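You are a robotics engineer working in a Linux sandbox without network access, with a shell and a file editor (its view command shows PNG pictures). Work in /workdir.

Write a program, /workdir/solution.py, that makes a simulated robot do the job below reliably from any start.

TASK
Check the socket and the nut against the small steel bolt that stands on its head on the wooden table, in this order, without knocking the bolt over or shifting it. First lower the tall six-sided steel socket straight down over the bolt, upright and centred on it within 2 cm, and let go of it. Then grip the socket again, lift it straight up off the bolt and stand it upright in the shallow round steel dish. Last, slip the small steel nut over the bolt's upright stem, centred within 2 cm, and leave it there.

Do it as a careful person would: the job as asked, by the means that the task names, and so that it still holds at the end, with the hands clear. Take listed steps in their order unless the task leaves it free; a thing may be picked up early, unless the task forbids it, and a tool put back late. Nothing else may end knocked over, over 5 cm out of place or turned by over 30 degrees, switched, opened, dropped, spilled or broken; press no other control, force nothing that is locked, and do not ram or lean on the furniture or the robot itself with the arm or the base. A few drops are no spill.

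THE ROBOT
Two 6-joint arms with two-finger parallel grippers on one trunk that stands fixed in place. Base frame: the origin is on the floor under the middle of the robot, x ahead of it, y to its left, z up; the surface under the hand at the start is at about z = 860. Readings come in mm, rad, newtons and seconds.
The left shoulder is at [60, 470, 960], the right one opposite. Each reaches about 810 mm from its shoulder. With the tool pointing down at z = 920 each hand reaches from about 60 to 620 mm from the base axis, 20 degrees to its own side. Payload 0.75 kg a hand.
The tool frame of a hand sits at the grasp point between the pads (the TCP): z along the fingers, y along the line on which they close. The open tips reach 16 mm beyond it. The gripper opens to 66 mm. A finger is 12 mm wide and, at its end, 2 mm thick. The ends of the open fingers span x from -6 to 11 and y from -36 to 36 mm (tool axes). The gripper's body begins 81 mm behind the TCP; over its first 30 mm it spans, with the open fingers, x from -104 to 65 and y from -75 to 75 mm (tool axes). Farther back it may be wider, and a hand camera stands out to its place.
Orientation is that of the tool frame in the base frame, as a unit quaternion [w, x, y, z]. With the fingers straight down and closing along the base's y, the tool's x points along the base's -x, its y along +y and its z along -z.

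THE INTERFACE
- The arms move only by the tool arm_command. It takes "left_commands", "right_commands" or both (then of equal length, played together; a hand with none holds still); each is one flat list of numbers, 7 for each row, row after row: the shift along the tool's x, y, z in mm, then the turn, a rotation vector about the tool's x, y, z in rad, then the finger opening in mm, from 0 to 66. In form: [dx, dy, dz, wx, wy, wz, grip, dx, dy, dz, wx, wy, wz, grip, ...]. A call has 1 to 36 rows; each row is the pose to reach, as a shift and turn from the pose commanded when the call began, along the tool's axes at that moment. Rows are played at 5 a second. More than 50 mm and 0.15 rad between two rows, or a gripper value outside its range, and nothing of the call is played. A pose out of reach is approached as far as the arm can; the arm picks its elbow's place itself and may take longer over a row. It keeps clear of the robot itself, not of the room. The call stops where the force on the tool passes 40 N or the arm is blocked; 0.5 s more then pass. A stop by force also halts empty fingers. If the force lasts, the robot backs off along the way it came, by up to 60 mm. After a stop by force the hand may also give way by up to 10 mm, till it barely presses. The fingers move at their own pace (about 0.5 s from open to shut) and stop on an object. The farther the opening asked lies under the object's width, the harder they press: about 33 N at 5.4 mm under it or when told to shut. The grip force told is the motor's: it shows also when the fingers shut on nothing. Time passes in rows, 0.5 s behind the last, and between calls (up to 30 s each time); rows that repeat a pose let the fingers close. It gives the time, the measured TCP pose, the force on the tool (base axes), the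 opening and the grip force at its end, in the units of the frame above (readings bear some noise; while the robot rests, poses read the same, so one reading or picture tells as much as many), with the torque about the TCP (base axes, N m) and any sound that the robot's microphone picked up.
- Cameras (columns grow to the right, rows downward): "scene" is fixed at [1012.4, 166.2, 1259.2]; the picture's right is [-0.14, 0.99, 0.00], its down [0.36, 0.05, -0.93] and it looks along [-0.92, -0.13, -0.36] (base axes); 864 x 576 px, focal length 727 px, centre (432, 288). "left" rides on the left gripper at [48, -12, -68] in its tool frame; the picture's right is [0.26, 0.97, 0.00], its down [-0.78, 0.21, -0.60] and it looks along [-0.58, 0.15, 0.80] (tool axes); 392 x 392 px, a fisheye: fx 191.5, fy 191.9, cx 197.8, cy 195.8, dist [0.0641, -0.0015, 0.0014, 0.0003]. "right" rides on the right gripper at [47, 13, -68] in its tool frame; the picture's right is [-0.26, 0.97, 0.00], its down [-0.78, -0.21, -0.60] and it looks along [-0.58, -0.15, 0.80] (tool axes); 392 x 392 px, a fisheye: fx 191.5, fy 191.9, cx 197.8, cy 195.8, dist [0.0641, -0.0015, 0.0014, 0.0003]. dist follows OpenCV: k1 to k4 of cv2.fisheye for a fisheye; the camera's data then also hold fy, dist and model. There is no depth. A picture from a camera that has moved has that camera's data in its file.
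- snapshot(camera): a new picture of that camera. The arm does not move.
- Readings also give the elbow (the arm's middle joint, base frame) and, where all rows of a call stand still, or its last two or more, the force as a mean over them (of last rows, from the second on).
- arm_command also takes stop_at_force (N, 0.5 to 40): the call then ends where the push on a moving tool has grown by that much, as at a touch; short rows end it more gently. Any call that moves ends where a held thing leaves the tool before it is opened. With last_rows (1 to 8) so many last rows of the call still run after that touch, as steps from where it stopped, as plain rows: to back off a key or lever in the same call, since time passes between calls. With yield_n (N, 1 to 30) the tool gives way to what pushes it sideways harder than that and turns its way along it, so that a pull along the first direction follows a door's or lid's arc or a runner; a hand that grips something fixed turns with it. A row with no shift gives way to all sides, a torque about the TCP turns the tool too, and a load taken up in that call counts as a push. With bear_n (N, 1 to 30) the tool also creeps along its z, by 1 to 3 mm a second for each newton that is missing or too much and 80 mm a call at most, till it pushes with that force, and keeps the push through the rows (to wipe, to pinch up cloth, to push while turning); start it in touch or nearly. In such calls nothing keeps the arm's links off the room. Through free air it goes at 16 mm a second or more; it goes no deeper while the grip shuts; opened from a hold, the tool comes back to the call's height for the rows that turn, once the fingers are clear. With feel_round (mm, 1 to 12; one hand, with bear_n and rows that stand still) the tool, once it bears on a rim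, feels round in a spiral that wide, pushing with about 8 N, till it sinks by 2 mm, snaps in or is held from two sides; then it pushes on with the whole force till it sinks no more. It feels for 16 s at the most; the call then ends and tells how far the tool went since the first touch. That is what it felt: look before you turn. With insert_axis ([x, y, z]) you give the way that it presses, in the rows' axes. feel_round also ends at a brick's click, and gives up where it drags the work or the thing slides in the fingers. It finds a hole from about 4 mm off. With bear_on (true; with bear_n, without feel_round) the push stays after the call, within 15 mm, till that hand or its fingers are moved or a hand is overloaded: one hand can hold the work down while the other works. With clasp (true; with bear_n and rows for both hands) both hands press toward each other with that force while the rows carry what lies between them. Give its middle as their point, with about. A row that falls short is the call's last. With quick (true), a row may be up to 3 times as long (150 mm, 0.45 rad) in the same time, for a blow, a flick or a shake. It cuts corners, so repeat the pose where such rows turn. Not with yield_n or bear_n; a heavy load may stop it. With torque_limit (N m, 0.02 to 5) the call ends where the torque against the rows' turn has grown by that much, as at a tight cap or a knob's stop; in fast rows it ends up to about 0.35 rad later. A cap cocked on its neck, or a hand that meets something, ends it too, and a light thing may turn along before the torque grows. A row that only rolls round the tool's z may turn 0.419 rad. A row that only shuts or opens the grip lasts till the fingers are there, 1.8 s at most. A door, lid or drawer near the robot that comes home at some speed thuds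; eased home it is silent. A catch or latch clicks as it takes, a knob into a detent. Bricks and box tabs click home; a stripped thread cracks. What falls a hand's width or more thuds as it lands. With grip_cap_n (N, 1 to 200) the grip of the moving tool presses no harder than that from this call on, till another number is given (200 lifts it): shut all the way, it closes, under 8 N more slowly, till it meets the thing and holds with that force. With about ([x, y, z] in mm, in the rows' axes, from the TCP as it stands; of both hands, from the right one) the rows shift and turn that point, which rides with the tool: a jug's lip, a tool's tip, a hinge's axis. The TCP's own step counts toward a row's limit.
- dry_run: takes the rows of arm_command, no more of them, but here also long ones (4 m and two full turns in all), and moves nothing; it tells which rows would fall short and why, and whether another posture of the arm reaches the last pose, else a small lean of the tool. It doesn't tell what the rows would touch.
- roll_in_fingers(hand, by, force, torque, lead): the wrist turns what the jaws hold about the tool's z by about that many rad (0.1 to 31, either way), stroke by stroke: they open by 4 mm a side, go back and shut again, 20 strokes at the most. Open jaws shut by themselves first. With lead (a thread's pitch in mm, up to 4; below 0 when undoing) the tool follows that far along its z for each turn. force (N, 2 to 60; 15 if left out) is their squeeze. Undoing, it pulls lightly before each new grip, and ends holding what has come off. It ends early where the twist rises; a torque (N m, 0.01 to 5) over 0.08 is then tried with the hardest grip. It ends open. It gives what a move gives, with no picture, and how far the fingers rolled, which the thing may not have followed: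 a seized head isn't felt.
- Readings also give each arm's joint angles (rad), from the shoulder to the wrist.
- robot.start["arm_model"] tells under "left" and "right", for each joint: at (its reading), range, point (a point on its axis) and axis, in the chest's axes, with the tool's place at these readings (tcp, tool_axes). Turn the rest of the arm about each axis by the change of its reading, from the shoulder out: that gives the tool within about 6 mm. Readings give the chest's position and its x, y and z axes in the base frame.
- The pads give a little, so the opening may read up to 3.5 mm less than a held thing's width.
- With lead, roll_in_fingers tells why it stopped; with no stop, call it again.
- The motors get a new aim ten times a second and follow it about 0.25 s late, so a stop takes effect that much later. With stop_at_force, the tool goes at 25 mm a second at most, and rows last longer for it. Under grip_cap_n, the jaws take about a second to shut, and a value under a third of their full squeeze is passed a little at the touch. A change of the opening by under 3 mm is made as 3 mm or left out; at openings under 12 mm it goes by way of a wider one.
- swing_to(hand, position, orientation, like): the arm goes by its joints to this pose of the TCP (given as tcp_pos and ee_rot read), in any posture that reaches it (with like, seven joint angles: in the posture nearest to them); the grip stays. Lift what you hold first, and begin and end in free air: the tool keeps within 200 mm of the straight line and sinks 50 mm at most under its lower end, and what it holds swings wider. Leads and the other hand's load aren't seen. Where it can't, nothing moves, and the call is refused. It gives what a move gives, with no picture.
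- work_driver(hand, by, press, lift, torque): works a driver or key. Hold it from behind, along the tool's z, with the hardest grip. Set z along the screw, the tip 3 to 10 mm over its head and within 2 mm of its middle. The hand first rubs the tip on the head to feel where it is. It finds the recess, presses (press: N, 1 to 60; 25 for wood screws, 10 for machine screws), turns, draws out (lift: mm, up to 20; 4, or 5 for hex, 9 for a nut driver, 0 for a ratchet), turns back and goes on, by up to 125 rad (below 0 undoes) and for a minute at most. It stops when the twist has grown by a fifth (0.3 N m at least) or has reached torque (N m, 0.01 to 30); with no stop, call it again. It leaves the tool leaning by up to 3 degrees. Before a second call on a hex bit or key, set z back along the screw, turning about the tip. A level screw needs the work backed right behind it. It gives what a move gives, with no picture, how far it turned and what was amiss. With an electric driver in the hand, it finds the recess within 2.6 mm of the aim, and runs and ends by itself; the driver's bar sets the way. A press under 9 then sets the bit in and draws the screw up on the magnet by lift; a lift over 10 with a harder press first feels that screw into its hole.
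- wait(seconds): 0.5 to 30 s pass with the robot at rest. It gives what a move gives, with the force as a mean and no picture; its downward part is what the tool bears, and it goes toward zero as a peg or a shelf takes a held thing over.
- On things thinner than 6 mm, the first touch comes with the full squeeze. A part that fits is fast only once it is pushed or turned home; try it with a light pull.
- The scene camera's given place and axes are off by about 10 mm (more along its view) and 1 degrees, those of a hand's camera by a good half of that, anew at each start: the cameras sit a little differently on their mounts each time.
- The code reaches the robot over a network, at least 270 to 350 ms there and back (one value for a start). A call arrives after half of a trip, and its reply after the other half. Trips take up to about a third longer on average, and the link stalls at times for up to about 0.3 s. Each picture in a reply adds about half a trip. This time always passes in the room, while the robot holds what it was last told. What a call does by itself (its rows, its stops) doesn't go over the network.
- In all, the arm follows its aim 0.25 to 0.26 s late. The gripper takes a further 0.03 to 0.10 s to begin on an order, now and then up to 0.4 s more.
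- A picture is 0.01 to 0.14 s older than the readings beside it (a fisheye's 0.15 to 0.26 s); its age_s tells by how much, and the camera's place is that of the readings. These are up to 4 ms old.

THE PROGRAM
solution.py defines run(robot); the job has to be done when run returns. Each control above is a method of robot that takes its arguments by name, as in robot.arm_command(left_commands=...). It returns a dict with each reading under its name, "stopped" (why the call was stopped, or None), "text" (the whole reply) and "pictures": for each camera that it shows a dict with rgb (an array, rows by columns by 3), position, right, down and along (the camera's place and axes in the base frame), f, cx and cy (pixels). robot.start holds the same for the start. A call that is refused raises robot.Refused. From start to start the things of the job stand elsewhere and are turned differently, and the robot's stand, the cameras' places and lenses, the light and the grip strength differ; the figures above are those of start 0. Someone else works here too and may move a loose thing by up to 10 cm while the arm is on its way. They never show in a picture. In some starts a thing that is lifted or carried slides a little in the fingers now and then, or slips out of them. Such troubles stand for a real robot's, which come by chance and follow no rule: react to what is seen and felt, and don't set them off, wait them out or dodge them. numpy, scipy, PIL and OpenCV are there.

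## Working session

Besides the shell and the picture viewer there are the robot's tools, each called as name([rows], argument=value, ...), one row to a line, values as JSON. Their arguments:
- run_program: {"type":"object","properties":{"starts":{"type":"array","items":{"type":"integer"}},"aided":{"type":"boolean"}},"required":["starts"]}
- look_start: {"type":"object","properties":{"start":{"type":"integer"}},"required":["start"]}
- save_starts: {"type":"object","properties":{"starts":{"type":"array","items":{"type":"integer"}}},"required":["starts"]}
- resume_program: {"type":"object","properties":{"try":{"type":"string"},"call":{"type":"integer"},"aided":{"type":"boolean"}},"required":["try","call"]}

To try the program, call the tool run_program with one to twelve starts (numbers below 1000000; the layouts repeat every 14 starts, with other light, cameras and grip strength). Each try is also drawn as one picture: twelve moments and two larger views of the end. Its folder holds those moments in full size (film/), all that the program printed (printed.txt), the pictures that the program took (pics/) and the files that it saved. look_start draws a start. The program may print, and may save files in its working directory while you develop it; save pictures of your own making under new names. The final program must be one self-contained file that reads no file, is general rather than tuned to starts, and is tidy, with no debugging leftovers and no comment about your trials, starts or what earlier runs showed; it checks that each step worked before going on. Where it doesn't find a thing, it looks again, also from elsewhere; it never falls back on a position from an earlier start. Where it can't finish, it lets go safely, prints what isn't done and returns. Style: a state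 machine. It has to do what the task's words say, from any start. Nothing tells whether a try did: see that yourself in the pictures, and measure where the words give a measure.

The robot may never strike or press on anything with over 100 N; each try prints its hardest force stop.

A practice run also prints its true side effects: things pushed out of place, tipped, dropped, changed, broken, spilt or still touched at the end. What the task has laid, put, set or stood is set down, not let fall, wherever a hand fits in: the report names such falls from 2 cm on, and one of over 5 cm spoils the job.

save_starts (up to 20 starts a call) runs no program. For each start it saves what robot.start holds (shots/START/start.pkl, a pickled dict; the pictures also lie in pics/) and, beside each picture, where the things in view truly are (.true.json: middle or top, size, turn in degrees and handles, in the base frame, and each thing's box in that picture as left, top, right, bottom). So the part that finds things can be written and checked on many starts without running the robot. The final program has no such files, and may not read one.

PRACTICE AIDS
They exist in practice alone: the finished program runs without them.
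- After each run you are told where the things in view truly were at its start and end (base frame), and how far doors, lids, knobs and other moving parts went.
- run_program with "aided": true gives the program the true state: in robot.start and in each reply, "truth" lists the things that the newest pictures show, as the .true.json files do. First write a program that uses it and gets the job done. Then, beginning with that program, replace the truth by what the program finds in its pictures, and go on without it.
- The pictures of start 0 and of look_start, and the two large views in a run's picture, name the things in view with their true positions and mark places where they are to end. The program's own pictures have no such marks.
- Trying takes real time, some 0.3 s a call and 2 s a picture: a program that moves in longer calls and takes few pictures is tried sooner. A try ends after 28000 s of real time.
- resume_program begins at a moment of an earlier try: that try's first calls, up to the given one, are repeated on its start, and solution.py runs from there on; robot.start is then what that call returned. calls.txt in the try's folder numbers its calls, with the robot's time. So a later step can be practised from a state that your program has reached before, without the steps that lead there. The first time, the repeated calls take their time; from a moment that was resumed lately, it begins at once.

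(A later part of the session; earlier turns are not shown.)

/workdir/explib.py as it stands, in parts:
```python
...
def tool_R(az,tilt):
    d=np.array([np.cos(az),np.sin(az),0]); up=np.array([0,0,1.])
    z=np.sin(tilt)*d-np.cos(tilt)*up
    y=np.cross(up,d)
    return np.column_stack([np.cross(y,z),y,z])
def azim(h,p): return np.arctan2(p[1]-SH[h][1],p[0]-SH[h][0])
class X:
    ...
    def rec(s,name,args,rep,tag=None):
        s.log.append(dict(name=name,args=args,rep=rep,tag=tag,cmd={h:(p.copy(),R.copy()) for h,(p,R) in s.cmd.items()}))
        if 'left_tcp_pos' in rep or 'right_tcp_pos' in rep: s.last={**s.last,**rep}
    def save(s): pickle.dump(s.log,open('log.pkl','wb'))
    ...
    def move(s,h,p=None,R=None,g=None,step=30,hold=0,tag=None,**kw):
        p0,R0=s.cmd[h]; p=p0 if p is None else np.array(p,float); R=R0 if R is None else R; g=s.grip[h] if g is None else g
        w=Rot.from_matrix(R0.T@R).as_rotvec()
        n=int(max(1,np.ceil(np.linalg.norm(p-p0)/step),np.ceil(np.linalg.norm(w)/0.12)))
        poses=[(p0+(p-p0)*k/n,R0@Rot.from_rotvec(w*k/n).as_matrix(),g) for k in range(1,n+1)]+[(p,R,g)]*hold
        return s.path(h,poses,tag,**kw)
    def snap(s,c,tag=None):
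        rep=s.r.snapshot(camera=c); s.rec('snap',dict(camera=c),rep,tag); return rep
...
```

run_program(starts=[0], aided=true)

```text
start 0: the program ran to its end; ended at 259 s after 191 calls; force stops 0; side effects: none; picture: runs/003_start0/film.png
truly, at the start (base frame, mm): deep plug socket middle [301.0, 215.0, 892.0], turned -7.0 degrees; bolt middle [346.0, -11.0, 876.0], turned -15.0 degrees; parts dish middle [477.0, 74.0, 873.0], turned -150.0 degrees; nut middle [255.0, -118.0, 865.0], turned -74.0 degrees; mixing cup middle [300.0, -250.0, 911.0], turned -90.0 degrees; two-cycle oil bottle cap middle [500.0, -250.0, 1004.0], turned -90.0 degrees; two-cycle oil bottle middle [500.0, -250.0, 935.0], turned -90.0 degrees; shop rag middle [302.0, -322.0, 865.0], its own corners [[343.0, -308.0, 861.0], [337.0, -305.0, 862.0], [327.0, -303.0, 861.0], [333.0, -273.0, 865.0]], 33% lying open; stir stick middle [240.0, -380.0, 863.0], turned -90.0 degrees; rubber stamp middle [620.0, 250.0, 899.0], turned -180.0 degrees; coolant overflow tank middle [610.0, -130.0, 920.0], turned -90.0 degrees; service card middle [600.0, 350.0, 861.0], turned -180.0 degrees; mixing fuel bottle cap middle [450.0, -460.0, 1004.0], turned -90.0 degrees
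truly, at the end (base frame, mm): deep plug socket middle [301.0, 215.0, 892.0], turned -7.0 degrees; bolt middle [346.0, -11.0, 876.0], turned -15.0 degrees; parts dish middle [477.0, 74.0, 873.0], turned -150.0 degrees; nut middle [255.0, -118.0, 865.0], turned -74.0 degrees; mixing cup middle [300.0, -250.0, 911.0], turned -90.0 degrees; two-cycle oil bottle middle [500.0, -250.0, 935.0], turned -90.0 degrees; two-cycle oil bottle cap middle [500.0, -250.0, 1004.0], turned -90.0 degrees; coolant overflow tank middle [610.0, -130.0, 920.0], turned -90.0 degrees; shop rag middle [302.0, -322.0, 865.0], its own corners [[343.0, -308.0, 861.0], [337.0, -305.0, 862.0], [327.0, -303.0, 861.0], [333.0, -273.0, 865.0]], 33% lying open; stir stick middle [240.0, -380.0, 863.0], turned -90.0 degrees; rubber stamp middle [620.0, 250.0, 899.0], turned -180.0 degrees; coolant bottle middle [560.0, -360.0, 935.0], turned -90.0 degrees; coolant bottle cap middle [560.0, -360.0, 1004.0], turned -90.0 degrees; mixing fuel bottle cap middle [450.0, -460.0, 1004.0], turned -90.0 degrees
  0.6 -11.4] [ 1.3   0.36 -0.01]
rad -1 [-0.8  0.  -1.3] [-1.1  0.1 -1.3] err [  0.3   0.7 -12.7] [ 1.51  0.49 -0.02]
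rad 1 [-0.2  0.1  0.1] [-0.2 -0.1  0.8] err [ -0.9   0.6 -11.9] [ 1.35  0.45 -0.03]
rad 1 [ 0.1 -0.1  0.3] [0.6 0.2 0.9] err [ -1.4   0.7 -11. ] [ 1.23  0.24 -0.05]
rad 1 [ 0.3 -0.1  0.4] [0.7 0.  1.3] err [-1.6  0.7 -9.7] [ 1.13  0.29 -0.08]
rad 1 [ 0.8 -0.   1.2] [ 1.1 -0.2  1.7] err [-1.6  0.6 -8. ] [0.85 0.07 0.04]
rad 1 [0.8 0.1 1.6] [1.  0.1 2.1] err [-1.6  0.7 -5.9] [ 0.74  0.1  -0.04]
rad 1 [ 0.2 -0.   0.3] [0.7 0.  0.8] err [-1.9  0.8 -5.1] [ 0.68  0.   -0.03]
up 1 [-0.1 -0.   0.2] [ 0.3 -0.1  1. ] err [-1.6  0.7 -5.1] [ 0.68  0.   -0.03]
up 1 [-0.1 -0.   0.1] [ 0.2 -0.1  0.5] err [-1.4  0.6 -5.6] [ 0.71 -0.01 -0.13]
up 1 [-0.3  0.1  0.1] [-0.1  0.1  0.5] err [-1.5  0.6 -6.1] [ 0.71 -0.01 -0.13]
up 1 [ 0.4 -0.1  0.6] [ 0.6 -0.1  1.1] err [-0.9  0.5 -6. ] [ 0.71 -0.01 -0.13]
up 1 [-0.6 -0.  -0.2] [-0.6 -0.   0.3] err [-1.4  0.5 -6.7] [ 0.86  0.03 -0.11]
up 1 [0.1 0.  0.2] [ 0.4 -0.1  0.7] err [-1.   0.4 -7. ] [ 0.76  0.08 -0.14]
up -1 [ 0.2 -0.   0.3] [ 0.3 -0.1  0.5] err [-0.7  0.3 -5.5] [ 0.71 -0.01 -0.13]
up -1 [-0.1  0.1  0.1] [0.1 0.1 0.2] err [-0.7  0.4 -4.3] [ 0.71 -0.01 -0.13]
up -1 [ 0.4 -0.1  0.2] [ 0.2 -0.   0. ] err [-0.5  0.4 -3.3] [ 0.56 -0.05 -0.14]
up -1 [-0.1 -0.  -0.1] [-0.2  0.  -0.3] err [-0.7  0.4 -2.6] [ 0.56 -0.05 -0.14]
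up -1 [0.4 0.  0.1] [ 0.2  0.1 -0.2] err [-0.5  0.5 -1.8] [ 0.54 -0.08 -0.19]
up -1 [0.4 0.  0.1] [ 0.1  0.  -0.3] err [-0.4  0.6 -1.1] [ 0.48 -0.13 -0.03]
up -1 [ 0.3 -0.1  0. ] [ 0.1 -0.1 -0.4] err [-0.3  0.5 -0.5] [ 0.31 -0.2  -0.09]
up -1 [-0.1  0.1 -0.1] [ 0.   0.  -0.2] err [-0.3  0.5  0.3] [ 0.31 -0.2  -0.09]
up -1 [ 0.1 -0.1  0. ] [ 0.2 -0.1 -0.2] err [-0.1  0.4  1.1] [ 0.34 -0.22 -0.19]
up -1 [ 0.   0.  -0.1] [-0.1  0.2 -0.5] err [-0.2  0.6  1.6] [ 0.34 -0.22 -0.19]
up -1 [ 0.4 -0.   0.1] [ 0.4 -0.  -0.2] err [0.2 0.6 2.4] [ 0.26 -0.3  -0.08]
up -1 [ 0.9 -0.2  0.3] [ 0.5 -0.1 -0.4] err [0.8 0.5 3. ] [ 0.11 -0.34 -0.09]
up 1 [-0.2  0.  -0.4] [-0.2  0.1 -0.7] err [0.6 0.6 1.3] [ 0.16 -0.24 -0.1 ]
up 1 [-0.1  0.1 -0.1] [-0.1  0.1 -0.3] err [0.5 0.6 0. ] [ 0.26 -0.3  -0.08]
up 1 [-0.1  0.1 -0.1] [-0.1  0.1 -0.1] err [ 0.4  0.7 -1.1] [ 0.26 -0.3  -0.08]
up 1 [-0.1  0.1 -0.1] [-0.2  0.1 -0.2] err [ 0.2  0.8 -2.3] [ 0.26 -0.3  -0.08]
up 1 [-0.3 -0.1 -0.2] [-0.3 -0.2 -0.2] err [-0.1  0.6 -3.5] [ 0.46 -0.16 -0.08]
up 1 [-0.4 -0.  -0.1] [-0.4 -0.   0. ] err [-0.4  0.6 -4.5] [ 0.56 -0.05 -0.14]
```

```bash
cd /workdir; head -75 runs/003_start0/printed.txt
```

```text
settle 4.1 [ 0.4  3.8 -1. ] [ 0.54 -0.13  0.25]
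settle 5.4 [ 0.4  3.4 -0.7] [ 0.43 -0.11  0.17]
settle 6.8 [ 0.7  3.  -0.4] [ 0.43 -0.11  0.17]
settle 8.1 [ 0.7  2.7 -0.2] [ 0.37 -0.2   0.18]
settle 9.5 [0.8 2.3 0. ] [ 0.37 -0.2   0.18]
settle 10.8 [0.8 2.1 0.2] [ 0.22 -0.24  0.17]
z 990 [1.3 0.2 6.5] [-0.32 -0.52  0.04]
   settle 14.3 [1.3 0.1 4.8] [-0.22 -0.41 -0.01]
   settle 16.2 [1.3 0.2 4. ] [-0.22 -0.41 -0.01]
   settle 18.1 [1.2 0.2 3.4] [-0.07 -0.37 -0.  ]
z 960 [0.8 0.1 6.4] [-0.29 -0.53 -0.05]
   settle 21.6 [0.6 0.5 5. ] [-0.29 -0.53 -0.05]
   settle 23.4 [0.5 0.7 4.5] [-0.24 -0.43 -0.07]
   settle 25.4 [0.5 0.7 3.6] [-0.09 -0.39 -0.06]
z 935 [ 1.3 -0.6  6.7] [-0.31 -0.39 -0.19]
   settle 28.9 [ 1.  -0.3  5.4] [-0.31 -0.39 -0.19]
   settle 30.7 [ 1.  -0.1  4.8] [-0.21 -0.45 -0.17]
   settle 32.6 [0.9 0.1 4. ] [-0.16 -0.35 -0.18]
lat 1 [ 0.  0. -1.] [ 0.1  0.1 -1.3] err [ 0.4 -0.1  2.7] [-0.   -0.31 -0.17]
lat 1 [-0.   0.1 -0.2] [-0.2  0.3 -0.7] err [ 0.3 -0.7  2. ] [ 0.05 -0.21 -0.18]
lat 1 [-0.2  1.  -0.3] [-0.4  1.1 -0.7] err [-0.1 -0.6  1.3] [ 0.09 -0.37 -0.14]
lat 1 [-0.1  1.1 -0.2] [-0.2  1.3 -0.5] err [-0.3 -0.3  0.8] [ 0.16 -0.24 -0.1 ]
lat 1 [-0.1  0.2 -0.2] [-0.2  0.2 -0.6] err [-0.4 -1.1  0.2] [ 0.16 -0.24 -0.1 ]
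lat 1 [-0.1  1.2 -0.4] [-0.3  1.3 -0.7] err [-0.7 -0.8 -0.5] [ 0.26 -0.3  -0.08]
lat -1 [-0.1  0.2 -0.2] [-0.1 -0.  -0.4] err [-0.8  0.2 -0.9] [ 0.3  -0.07 -0.23]
lat -1 [ 0.1  0.1 -0.1] [0.1 0.  0. ] err [-0.8  1.3 -0.9] [ 0.34 -0.22 -0.19]
lat -1 [0.1 0.1 0.1] [ 0.2 -0.1  0.1] err [-0.6  2.1 -0.8] [ 0.31 -0.2  -0.09]
lat -1 [ 0.  -0.1  0. ] [ 0.1 -0.3  0.1] err [-0.5  2.9 -0.7] [ 0.26 -0.3  -0.08]
lat -1 [ 0.3 -0.7  0.1] [ 0.5 -1.2  0.3] err [ 0.   2.6 -0.4] [ 0.26 -0.3  -0.08]
lat -1 [-0.1 -0.3  0.1] [-0.1 -0.4  0. ] err [-0.1  3.2 -0.4] [ 0.26 -0.3  -0.08]
lat -1 [-0.3 -0.9  0. ] [-0.1 -1.1  0.2] err [-0.1  3.1 -0.2] [ 0.26 -0.3  -0.08]
lat -1 [ 0.3 -1.6 -0.3] [ 0.4 -2.  -0.3] err [ 0.2  2.1 -0.5] [ 0.26 -0.3  -0.08]
lat -1 [ 0.1 -0.5  0.2] [ 0.1 -0.8  0.2] err [ 0.4  2.4 -0.3] [ 0.26 -0.3  -0.08]
lat -1 [-0.2 -0.8  0. ] [-0.  -1.  -0.1] err [ 0.3  2.3 -0.4] [ 0.26 -0.3  -0.08]
lat -1 [ 0.1 -1.1 -0.2] [ 0.2 -1.4 -0.2] err [ 0.5  1.9 -0.6] [ 0.26 -0.3  -0.08]
lat -1 [ 0.1 -0.3  0.3] [ 0.1 -0.5  0.2] err [ 0.5  2.5 -0.4] [ 0.26 -0.3  -0.08]
lat 1 [ 0.  -0.1  0. ] [ 0.1 -0.3 -0.1] err [ 0.6  1.2 -0.5] [ 0.31 -0.2  -0.09]
lat 1 [0. 0. 0.] [0.1 0.1 0. ] err [ 0.7  0.2 -0.5] [ 0.31 -0.2  -0.09]
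lat 1 [0.1 0.1 0. ] [-0.1  0.2 -0.3] err [ 0.6 -0.6 -0.8] [ 0.34 -0.22 -0.19]
lat 1 [-0.2  0.6 -0.2] [-0.3  0.7 -0.5] err [ 0.3 -0.9 -1.3] [ 0.34 -0.22 -0.19]
lat 1 [-0.1  0.8 -0.1] [-0.2  1.  -0.2] err [ 0.1 -0.9 -1.5] [ 0.49 -0.17 -0.18]
lat 1 [-0.1  1.1 -0.2] [-0.2  1.3 -0.3] err [-0.1 -0.6 -1.8] [ 0.49 -0.17 -0.18]
rad 1 [-0.   0.1 -0.1] [0.2 0.3 0.1] err [-1.  -0.3 -1.7] [ 0.49 -0.17 -0.18]
rad 1 [0.1 0.  0.1] [0.6 0.2 0.7] err [-1.4 -0.1 -1. ] [ 0.34 -0.22 -0.19]
rad 1 [0.3 0.1 0.3] [ 0.7 -0.   1. ] err [-1.7 -0.1  0. ] [ 0.31 -0.2  -0.09]
rad 1 [1.  0.2 1.2] [1.6 0.2 1.9] err [-1.   0.   1.9] [ 0.09 -0.37 -0.14]
rad 1 [0.5 0.1 0. ] [ 0.8 -0.1  0.1] err [-1.4 -0.1  2. ] [ 0.09 -0.37 -0.14]
rad 1 [ 0.4  0.1 -1.1] [ 1.1  0.1 -0.3] err [-1.3  0.   1.7] [ 0.09 -0.37 -0.14]
rad -1 [0.4 0.  0.3] [0.6 0.1 0.5] err [0.4 0.1 2.2] [ 0.11 -0.34 -0.09]
rad -1 [-0.   0.1 -0.2] [-0.3  0.2 -0.7] err [1.2 0.3 1.5] [ 0.16 -0.24 -0.1 ]
rad -1 [-0.1  0.1 -0.3] [-0.6 -0.  -0.9] err [1.6 0.3 0.6] [ 0.31 -0.2  -0.09]
rad -1 [-1.7 -0.1 -2.5] [-2.  -0.1 -3. ] err [ 0.6  0.2 -2.4] [ 0.54 -0.08 -0.19]
rad -1 [-0.4  0.1 -1. ] [-0.8  0.1 -1.4] err [ 0.8  0.3 -3.8] [ 0.71 -0.01 -0.13]
rad -1 [-0.8  0.  -1. ] [-1.1 -0.1 -1.3] err [ 0.7  0.3 -5.1] [ 0.76  0.08 -0.14]
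rad -1 [-0.4 -0.1 -0.6] [-1.   0.1 -1.5] err [ 0.8  0.3 -6.6] [ 0.91  0.13 -0.13]
rad -1 [-0.7 -0.3 -0.9] [-1.3  0.1 -1.6] err [ 0.4  0.5 -8.2] [ 1.13  0.29 -0.08]
rad -1 [-1.  -0.1 -1.1] [-1.3 -0.  -1.2] err [ 0.1  0.4 -9.4] [ 1.16  0.28 -0.17]
rad -1 [-1.   0.  -1.8] [-1.3  0.1 -1.9] err [ -0.3   0.5 -11.3] [ 1.37  0.41 -0.18]
rad -1 [-0.2  0.1 -0.1] [-0.4  0.  -0.1] err [  0.4   0.6 -11.4] [ 1.3   0.36 -0.01]
rad -1 [-0.8  0.  -1.3] [-1.1  0.1 -1.3] err [  0.3   0.7 -12.7] [ 1.51  0.49 -0.02]
rad 1 [-0.2  0.1  0.1] [-0.2 -0.1  0.8] err [ -0.9   0.6 -11.9] [ 1.35  0.45 -0.03]
rad 1 [ 0.1 -0.1  0.3] [0.6 0.2 0.9] err [ -1.4   0.7 -11. ] [ 1.23  0.24 -0.05]
rad 1 [ 0.3 -0.1  0.4] [0.7 0.  1.3] err [-1.6  0.7 -9.7] [ 1.13  0.29 -0.08]
rad 1 [ 0.8 -0.   1.2] [ 1.1 -0.2  1.7] err [-1.6  0.6 -8. ] [0.85 0.07 0.04]
rad 1 [0.8 0.1 1.6] [1.  0.1 2.1] err [-1.6  0.7 -5.9] [ 0.74  0.1  -0.04]
rad 1 [ 0.2 -0.   0.3] [0.7 0.  0.8] err [-1.9  0.8 -5.1] [ 0.68  0.   -0.03]
up 1 [-0.1 -0.   0.2] [ 0.3 -0.1  1. ] err [-1.6  0.7 -5.1] [ 0.68  0.   -0.03]
up 1 [-0.1 -0.   0.1] [ 0.2 -0.1  0.5] err [-1.4  0.6 -5.6] [ 0.71 -0.01 -0.13]
up 1 [-0.3  0.1  0.1] [-0.1  0.1  0.5] err [-1.5  0.6 -6.1] [ 0.71 -0.01 -0.13]
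up 1 [ 0.4 -0.1  0.6] [ 0.6 -0.1  1.1] err [-0.9  0.5 -6. ] [ 0.71 -0.01 -0.13]
up 1 [-0.6 -0.  -0.2] [-0.6 -0.   0.3] err [-1.4  0.5 -6.7] [ 0.86  0.03 -0.11]
up 1 [0.1 0.  0.2] [ 0.4 -0.1  0.7] err [-1.   0.4 -7. ] [ 0.76  0.08 -0.14]
up -1 [ 0.2 -0.   0.3] [ 0.3 -0.1  0.5] err [-0.7  0.3 -5.5] [ 0.71 -0.01 -0.13]
up -1 [-0.1  0.1  0.1] [0.1 0.1 0.2] err [-0.7  0.4 -4.3] [ 0.71 -0.01 -0.13]
up -1 [ 0.4 -0.1  0.2] [ 0.2 -0.   0. ] err [-0.5  0.4 -3.3] [ 0.56 -0.05 -0.14]
```

```bash
cd /workdir; cat > kin.py <<'E'
import numpy as np
from scipy.spatial.transform import Rotation as Rot
def q2R(q): return Rot.from_quat([q[1],q[2],q[3],q[0]]).as_matrix()
J=[0,1,3,4,5,6]
class Kin:
    def __init__(s,start,h):
        m=start['arm_model'][h]; c=np.array([0,0,960.])
        s.at=np.array(m['at'])[J]; s.pt=np.array(m['point'])[J]+c; ax=np.array(m['axis'])[J]; s.ax=ax/np.linalg.norm(ax,axis=1)[:,None]
        s.tcp=np.array(m['tcp'])+c; s.R=Rot.from_matrix(np.array(m['tool_axes']).T).as_matrix()
    def fk(s,q,jac=False):
        R=np.eye(3); t=np.zeros(3); A=[];P=[]
        for i in range(6):
            A.append(R@s.ax[i]); P.append(R@s.pt[i]+t)
            Ri=Rot.from_rotvec(s.ax[i]*(q[i]-s.at[i])).as_matrix()
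            t=t+R@(s.pt[i]-Ri@s.pt[i]); R=R@Ri
        p=R@s.tcp+t
        if jac:
            A=np.array(A);P=np.array(P)
            return p,R@s.R,np.vstack([np.cross(A,p-P).T,A.T])
        return p,R@s.R
    def ik(s,p,R,q):
        q=np.array(q,float)
        for _ in range(30):
            pp,RR,Jc=s.fk(q,True)
            e=np.r_[p-pp,Rot.from_matrix(R@RR.T).as_rotvec()]
            dq=np.linalg.solve(Jc,e); dq*=min(1,0.3/max(abs(dq).max(),1e-9)); q+=dq
            if abs(dq).max()<1e-7: break
        return q
E
cat > plot.py <<'E'
import numpy as np, cv2
COL=[(200,0,0),(0,130,0),(0,0,220),(160,0,160),(0,150,150),(150,150,0),(0,0,0),(120,120,120)]
def panel(series,w=750,h=300,title='',dots=True,lines=True):
    im=np.full((h,w,3),255,np.uint8)
    xs=np.concatenate([np.ravel(s[0]) for s in series]); ys=np.concatenate([np.ravel(s[1]) for s in series])
    x0,x1,y0,y1=np.nanmin(xs),np.nanmax(xs),np.nanmin(ys),np.nanmax(ys)
    if y1-y0<1e-9:y1=y0+1
    X=lambda x:(50+(np.asarray(x)-x0)/(x1-x0)*(w-60)); Y=lambda y:(h-22-(np.asarray(y)-y0)/(y1-y0)*(h-42))
    def ticks(a,b):
        st=10**np.floor(np.log10((b-a)/4)); st*= 1 if (b-a)/st<10 else 2 if (b-a)/st<20 else 5
        return np.arange(np.ceil(a/st)*st,b,st)
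    for t in ticks(x0,x1):
        cv2.line(im,(int(X(t)),15),(int(X(t)),h-20),(228,228,228)); cv2.putText(im,f'{t:.4g}',(int(X(t))-10,h-6),0,.35,(0,0,0))
    for t in ticks(y0,y1):
        cv2.line(im,(50,int(Y(t))),(w,int(Y(t))),(228,228,228)); cv2.putText(im,f'{round(t,9):.4g}',(2,int(Y(t))+3),0,.35,(0,0,0))
    for k,s in enumerate(series):
        ok=np.isfinite(s[1])
        P=np.column_stack([X(s[0]),Y(s[1])])[ok].round().astype(np.int32)
        if lines: cv2.polylines(im,[P],False,COL[k%8],1,cv2.LINE_AA)
        if dots:
            for p in P: cv2.circle(im,tuple(map(int,p)),2 if not lines else 1,COL[k%8],-1)
    cv2.putText(im,title,(55,12),0,.45,(0,0,0)); return im
def grid(ims,n,path=None):
    ims=list(ims)
    while len(ims)%n: ims.append(np.zeros_like(ims[0]))
    g=np.vstack([np.hstack(ims[i:i+n]) for i in range(0,len(ims),n)])
    if path: cv2.imwrite(path,g)
    return g
E
cat > an1.py <<'E'
import pickle,sys
from kin import *; from plot import *
log=pickle.load(open(sys.argv[1]+'/log.pkl','rb')); h=sys.argv[2] if len(sys.argv)>2 else 'left'
K=Kin(log[0]['rep'],h); rows=[]
for L in log:
    r=L['rep']
    if h+'_tcp_pos' not in r: continue
    qr=np.array(r[h+'_joint angles'])[J]; p=np.array(r[h+'_tcp_pos']); R=q2R(r[h+'_ee_rot'])
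    pf,Rf=K.fk(qr); qm=K.ik(p,R,qr); qc=K.ik(*L['cmd'][h],qr)
    rows.append(np.r_[r['time_s'],qr,qm,qc,pf-p,Rot.from_matrix(Rf@R.T).as_rotvec()])
A=np.array(rows); np.set_printoptions(precision=4,suppress=True,linewidth=150)
print('fk err mean/std',A[:,19:].mean(0),A[:,19:].std(0))
A=A[A[:,0]>float(sys.argv[3]) if len(sys.argv)>3 else 0]
grid([panel([(A[:,0],(A[:,k+j]-A[0,13+j])*1000) for k in (1,7,13)],title=f'j{j} read(blue) ik(green) cmd(red) mrad') for j in range(6)],2,'pics/an1.png')
E
python3 an1.py runs/003_start0 left 26
```

```text
fk err mean/std [-0.0647  0.0192 -0.0716  0.0002  0.0003 -0.0003] [0.2778 0.2366 0.4137 0.0011 0.001  0.001 ]
```

View /workdir/pics/an1.png

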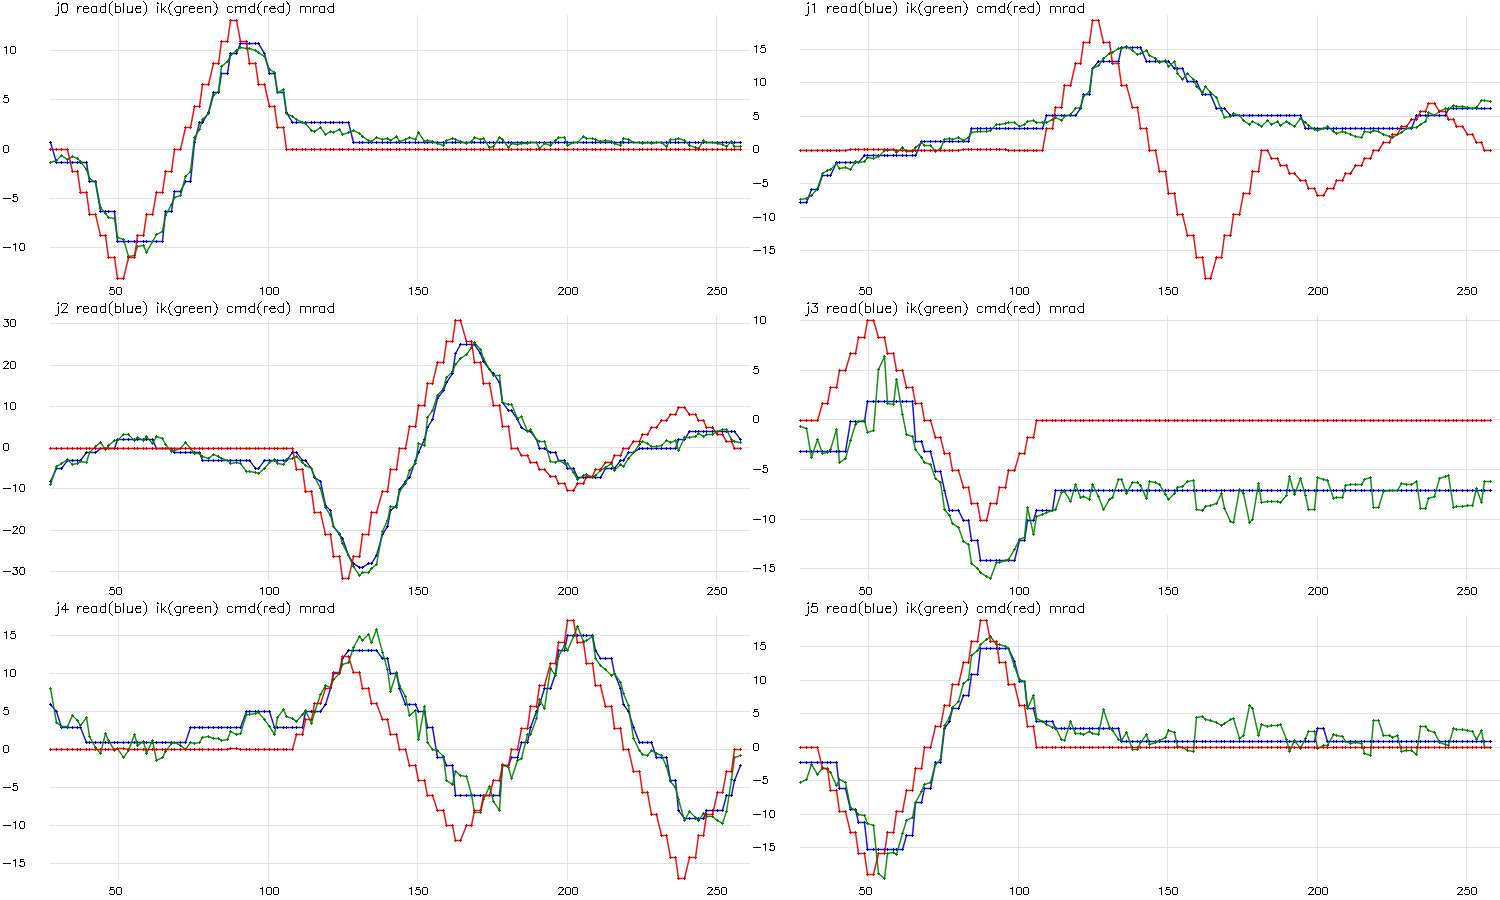

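```bash
cd /workdir; ls runs/003_start0/pics | grep png | tr '\n' ' '; python3 -c "
import cv2,glob
from plot import grid
f=sorted(glob.glob('runs/003_start0/pics/*left.png'))[1:5]
grid([cv2.resize(cv2.imread(a),None,fx=2,fy=2,interpolation=cv2.INTER_CUBIC) for a in f],2,'pics/a.png')
"
```

```text
000_left.png 000_right.png 000_scene.png 010_left.png 016_left.png 022_left.png 029_left.png 037_left.png 046_left.png 054_left.png 063_left.png 071_left.png 080_left.png 088_left.png 097_left.png 105_left.png 113_left.png 122_left.png 130_left.png 138_left.png 146_left.png 154_left.png 162_left.png 170_left.png 178_left.png 185_left.png 193_left.png 201_left.png 209_left.png 216_left.png 224_left.png 
```

View /workdir/pics/a.png

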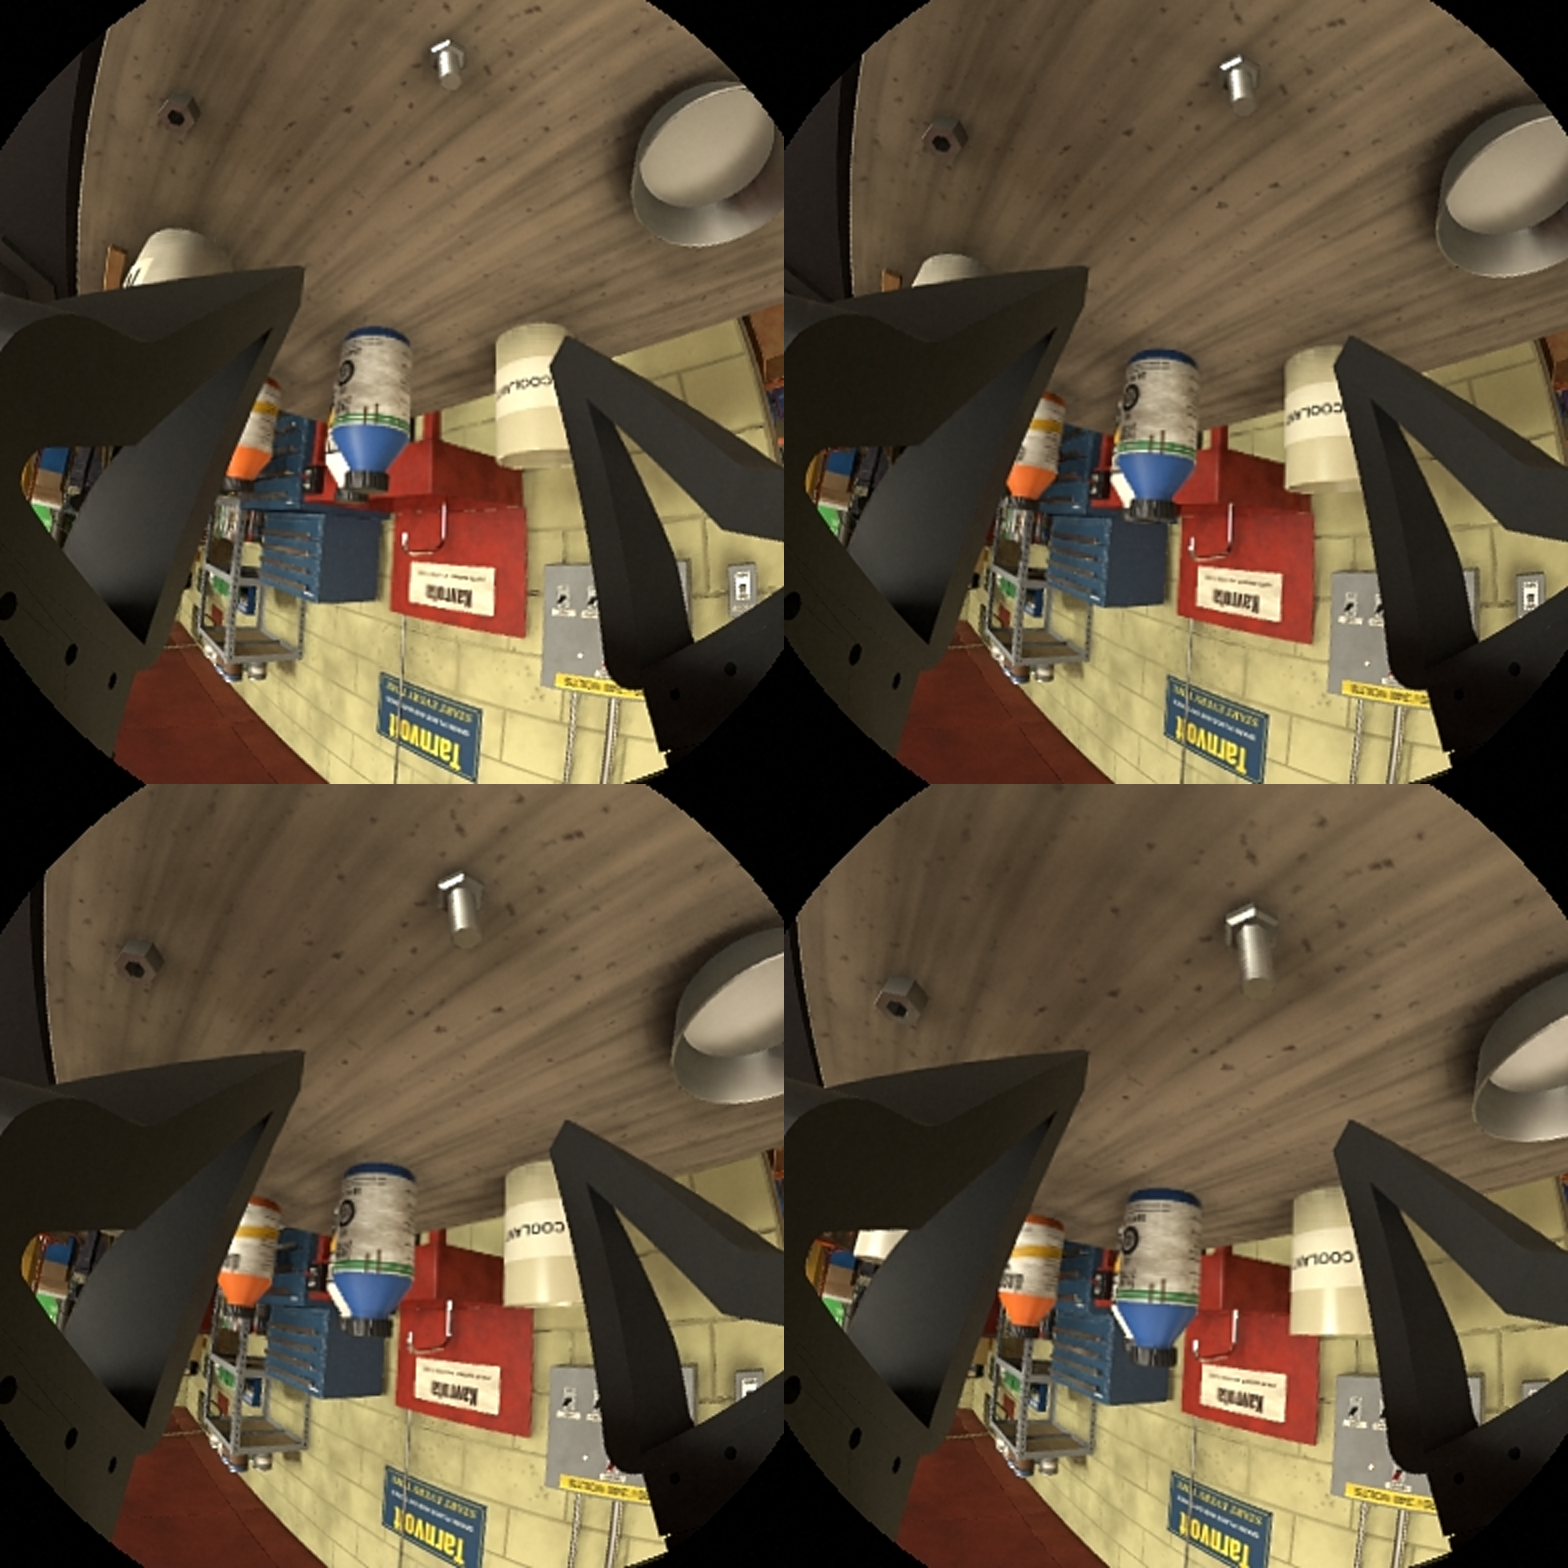

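```bash
cd /workdir
cat > exp3.py <<'E'
def run(robot):
    x=X(robot)
    def w(t,tag=None):
        rep=robot.wait(seconds=t); x.rec('wait',{},rep,tag)
    try:
        tr=robot.start['truth']; T={t['name']:t for t in (tr['things'] if isinstance(tr,dict) else tr)}
        n=np.array(T['nut']['centre']); s=np.array(T['deep plug socket']['centre']); b=np.array(T['bolt']['centre'])
        h='right'; R=tool_R(azim(h,n)-0.5,0.0); cam=np.array([47,13,-68.])
        for z in (1040,990,955):
            p=np.array([n[0],n[1],z])-R@cam
            x.move(h,p,R); w(1); x.snap(h,'nut')
        x.move(h,[250,-120,1050],tool_R(azim(h,n),0.5))
        h='left'; az=azim(h,s); yaw=np.radians(T['deep plug socket']['yaw']); az=yaw+np.round((az-yaw)/(np.pi/3))*np.pi/3
        R=tool_R(az,np.radians(30)); g=np.array([s[0],s[1],905.])
        x.move(h,g-R[:,2]*100,R); w(1); x.snap(h)
        x.move(h,g-R[:,2]*50,R); w(1); x.snap(h)
        x.move(h,g,R,step=15); w(1); x.snap(h)
        rep=x.move(h,g=0,hold=3); print(rep['text'][:300]); x.snap(h); x.snap('scene')
        x.move(h,g+[0,0,60]); w(1); x.snap(h)
        x.move(h,[330,80,1050]); 
        R=tool_R(azim(h,[330,80]),np.radians(100))
        x.move(h,[330,0,1060],R); w(1); x.snap('right'); x.snap('scene')
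        R=tool_R(np.radians(-20),np.radians(125))
        x.move(h,[480,130,1130],R); w(1); x.snap('scene')
    finally: x.save()
E
cat explib.py exp3.py > solution.py
```

```text
(no output)
```

run_program(starts=[0], aided=true)

```text
start 0: the program ran to its end; ended at 45 s after 33 calls; force stops 0; side effects: plug socket tipped; plug socket is still touched; picture: runs/004_start0/film.png
truly, at the start (base frame, mm): deep plug socket middle [301.0, 215.0, 892.0], turned -7.0 degrees; bolt middle [346.0, -11.0, 876.0], turned -15.0 degrees; parts dish middle [477.0, 74.0, 873.0], turned -150.0 degrees; nut middle [255.0, -118.0, 865.0], turned -74.0 degrees; mixing cup middle [300.0, -250.0, 911.0], turned -90.0 degrees; two-cycle oil bottle cap middle [500.0, -250.0, 1004.0], turned -90.0 degrees; two-cycle oil bottle middle [500.0, -250.0, 935.0], turned -90.0 degrees; shop rag middle [302.0, -322.0, 865.0], its own corners [[343.0, -308.0, 861.0], [337.0, -305.0, 862.0], [327.0, -303.0, 861.0], [333.0, -273.0, 865.0]], 33% lying open; stir stick middle [240.0, -380.0, 863.0], turned -90.0 degrees; rubber stamp middle [620.0, 250.0, 899.0], turned -180.0 degrees; coolant overflow tank middle [610.0, -130.0, 920.0], turned -90.0 degrees; service card middle [600.0, 350.0, 861.0], turned -180.0 degrees; mixing fuel bottle cap middle [450.0, -460.0, 1004.0], turned -90.0 degrees
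truly, at the end (base frame, mm): deep plug socket middle [352.0, 35.0, 1039.0], turned 5.0 degrees; bolt middle [346.0, -11.0, 876.0], turned -15.0 degrees; parts dish middle [477.0, 74.0, 873.0], turned -150.0 degrees; nut middle [255.0, -118.0, 865.0], turned -74.0 degrees; mixing cup middle [300.0, -250.0, 911.0], turned -90.0 degrees; shop rag middle [302.0, -322.0, 865.0], its own corners [[343.0, -308.0, 861.0], [337.0, -305.0, 862.0], [327.0, -303.0, 861.0], [333.0, -273.0, 865.0]], 33% lying open; two-cycle oil bottle cap middle [500.0, -250.0, 1004.0], turned -90.0 degrees; two-cycle oil bottle middle [500.0, -250.0, 935.0], turned -90.0 degrees; stir stick middle [240.0, -380.0, 863.0], turned -90.0 degrees; coolant overflow tank middle [610.0, -130.0, 920.0], turned -90.0 degrees; rubber stamp middle [620.0, 250.0, 899.0], turned -180.0 degrees; coolant bottle middle [560.0, -360.0, 935.0], turned -90.0 degrees; service card middle [600.0, 350.0, 861.0], turned -180.0 degrees
time_s: 29.1
left_tcp_pos: [302.0, 214.2, 909.6]
left_ee_rot: [0.222, 0.531, 0.804, -0.147]
left_force: [2.0, 0.7, 5.5]
left_mean force: [1.13, 0.26, 5.93]
left_moment: [0.11, 0.44, -0.11]
left_finger_gap: 27.1
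left_grasp_force: 32.7
left_joint angles: [0.675, -0.126, 0.0, 2.356, 0.543, 0.487, -0.92
```

```bash
cd /workdir; ls runs/004_start0/pics | grep png | tr '\n' ' '; python3 -c "
import cv2,glob,pickle
from plot import grid
f=[a for a in sorted(glob.glob('runs/004_start0/pics/*.png'))[3:] if 'scene' not in a]
grid([cv2.resize(cv2.imread(a),None,fx=1.3,fy=1.3,interpolation=cv2.INTER_CUBIC) for a in f],3,'pics/a.png')
for L in pickle.load(open('runs/004_start0/log.pkl','rb')):
    if L['name']=='snap':
        t=L['rep']['truth']; t=t['things'] if isinstance(t,dict) else t
        print(L['args'],[a for a in t if 'socket' in a['name']])
"
```

```text
000_left.png 000_right.png 000_scene.png 003_right.png 007_right.png 011_right.png 016_left.png 020_left.png 023_left.png 026_left.png 027_scene.png 030_left.png 035_right.png 036_scene.png 039_scene.png {'camera': 'right'} [{'name': 'deep plug socket', 'centre': [301.0, 215.0, 892.0], 'size': [32.0, 27.0, 64.0], 'yaw': -7.0, 'tilt': 0, 'foot_top_z': [860.0, 924.0]}]
{'camera': 'right'} [{'name': 'deep plug socket', 'centre': [301.0, 215.0, 892.0], 'size': [32.0, 27.0, 64.0], 'yaw': -7.0, 'tilt': 0, 'foot_top_z': [860.0, 924.0]}]
{'camera': 'right'} [{'name': 'deep plug socket', 'centre': [301.0, 215.0, 892.0], 'size': [32.0, 27.0, 64.0], 'yaw': -7.0, 'tilt': 0, 'foot_top_z': [860.0, 924.0]}]
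{'camera': 'left'} [{'name': 'deep plug socket', 'centre': [301.0, 215.0, 892.0], 'size': [32.0, 27.0, 64.0], 'yaw': -7.0, 'tilt': 0, 'foot_top_z': [860.0, 924.0]}]
{'camera': 'left'} [{'name': 'deep plug socket', 'centre': [301.0, 215.0, 892.0], 'size': [32.0, 27.0, 64.0], 'yaw': -7.0, 'tilt': 0, 'foot_top_z': [860.0, 924.0]}]
{'camera': 'left'} [{'name': 'deep plug socket', 'centre': [301.0, 215.0, 892.0], 'size': [32.0, 27.0, 64.0], 'yaw': -7.0, 'tilt': 0, 'foot_top_z': [860.0, 924.0]}]
{'camera': 'left'} [{'name': 'deep plug socket', 'centre': [299.0, 214.0, 893.0], 'size': [32.0, 27.0, 64.0], 'yaw': -10.0, 'tilt': 3, 'foot_top_z': [860.0, 926.0]}]
{'camera': 'scene'} [{'name': 'deep plug socket', 'centre': [299.0, 214.0, 893.0], 'size': [32.0, 27.0, 64.0], 'yaw': -10.0, 'tilt': 3, 'foot_top_z': [860.0, 926.0]}]
{'camera': 'left'} [{'name': 'deep plug socket', 'centre': [298.0, 218.0, 936.0], 'size': [32.0, 27.0, 64.0], 'yaw': -10.0, 'tilt': 4, 'foot_top_z': [903.0, 969.0]}]
{'camera': 'right'} [{'name': 'deep plug socket', 'centre': [327.0, 25.0, 1028.0], 'size': [32.0, 27.0, 64.0], 'yaw': 1.0, 'tilt': 39, 'foot_top_z': [990.0, 1066.0]}]
{'camera': 'scene'} [{'name': 'deep plug socket', 'centre': [327.0, 25.0, 1028.0], 'size': [32.0, 27.0, 64.0], 'yaw': 1.0, 'tilt': 39, 'foot_top_z': [990.0, 1066.0]}]
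{'camera': 'scene'} [{'name': 'deep plug socket', 'centre': [352.0, 35.0, 1039.0], 'size': [32.0, 27.0, 64.0], 'yaw': 5.0, 'tilt': 42, 'foot_top_z': [1001.0, 1077.0]}]
```

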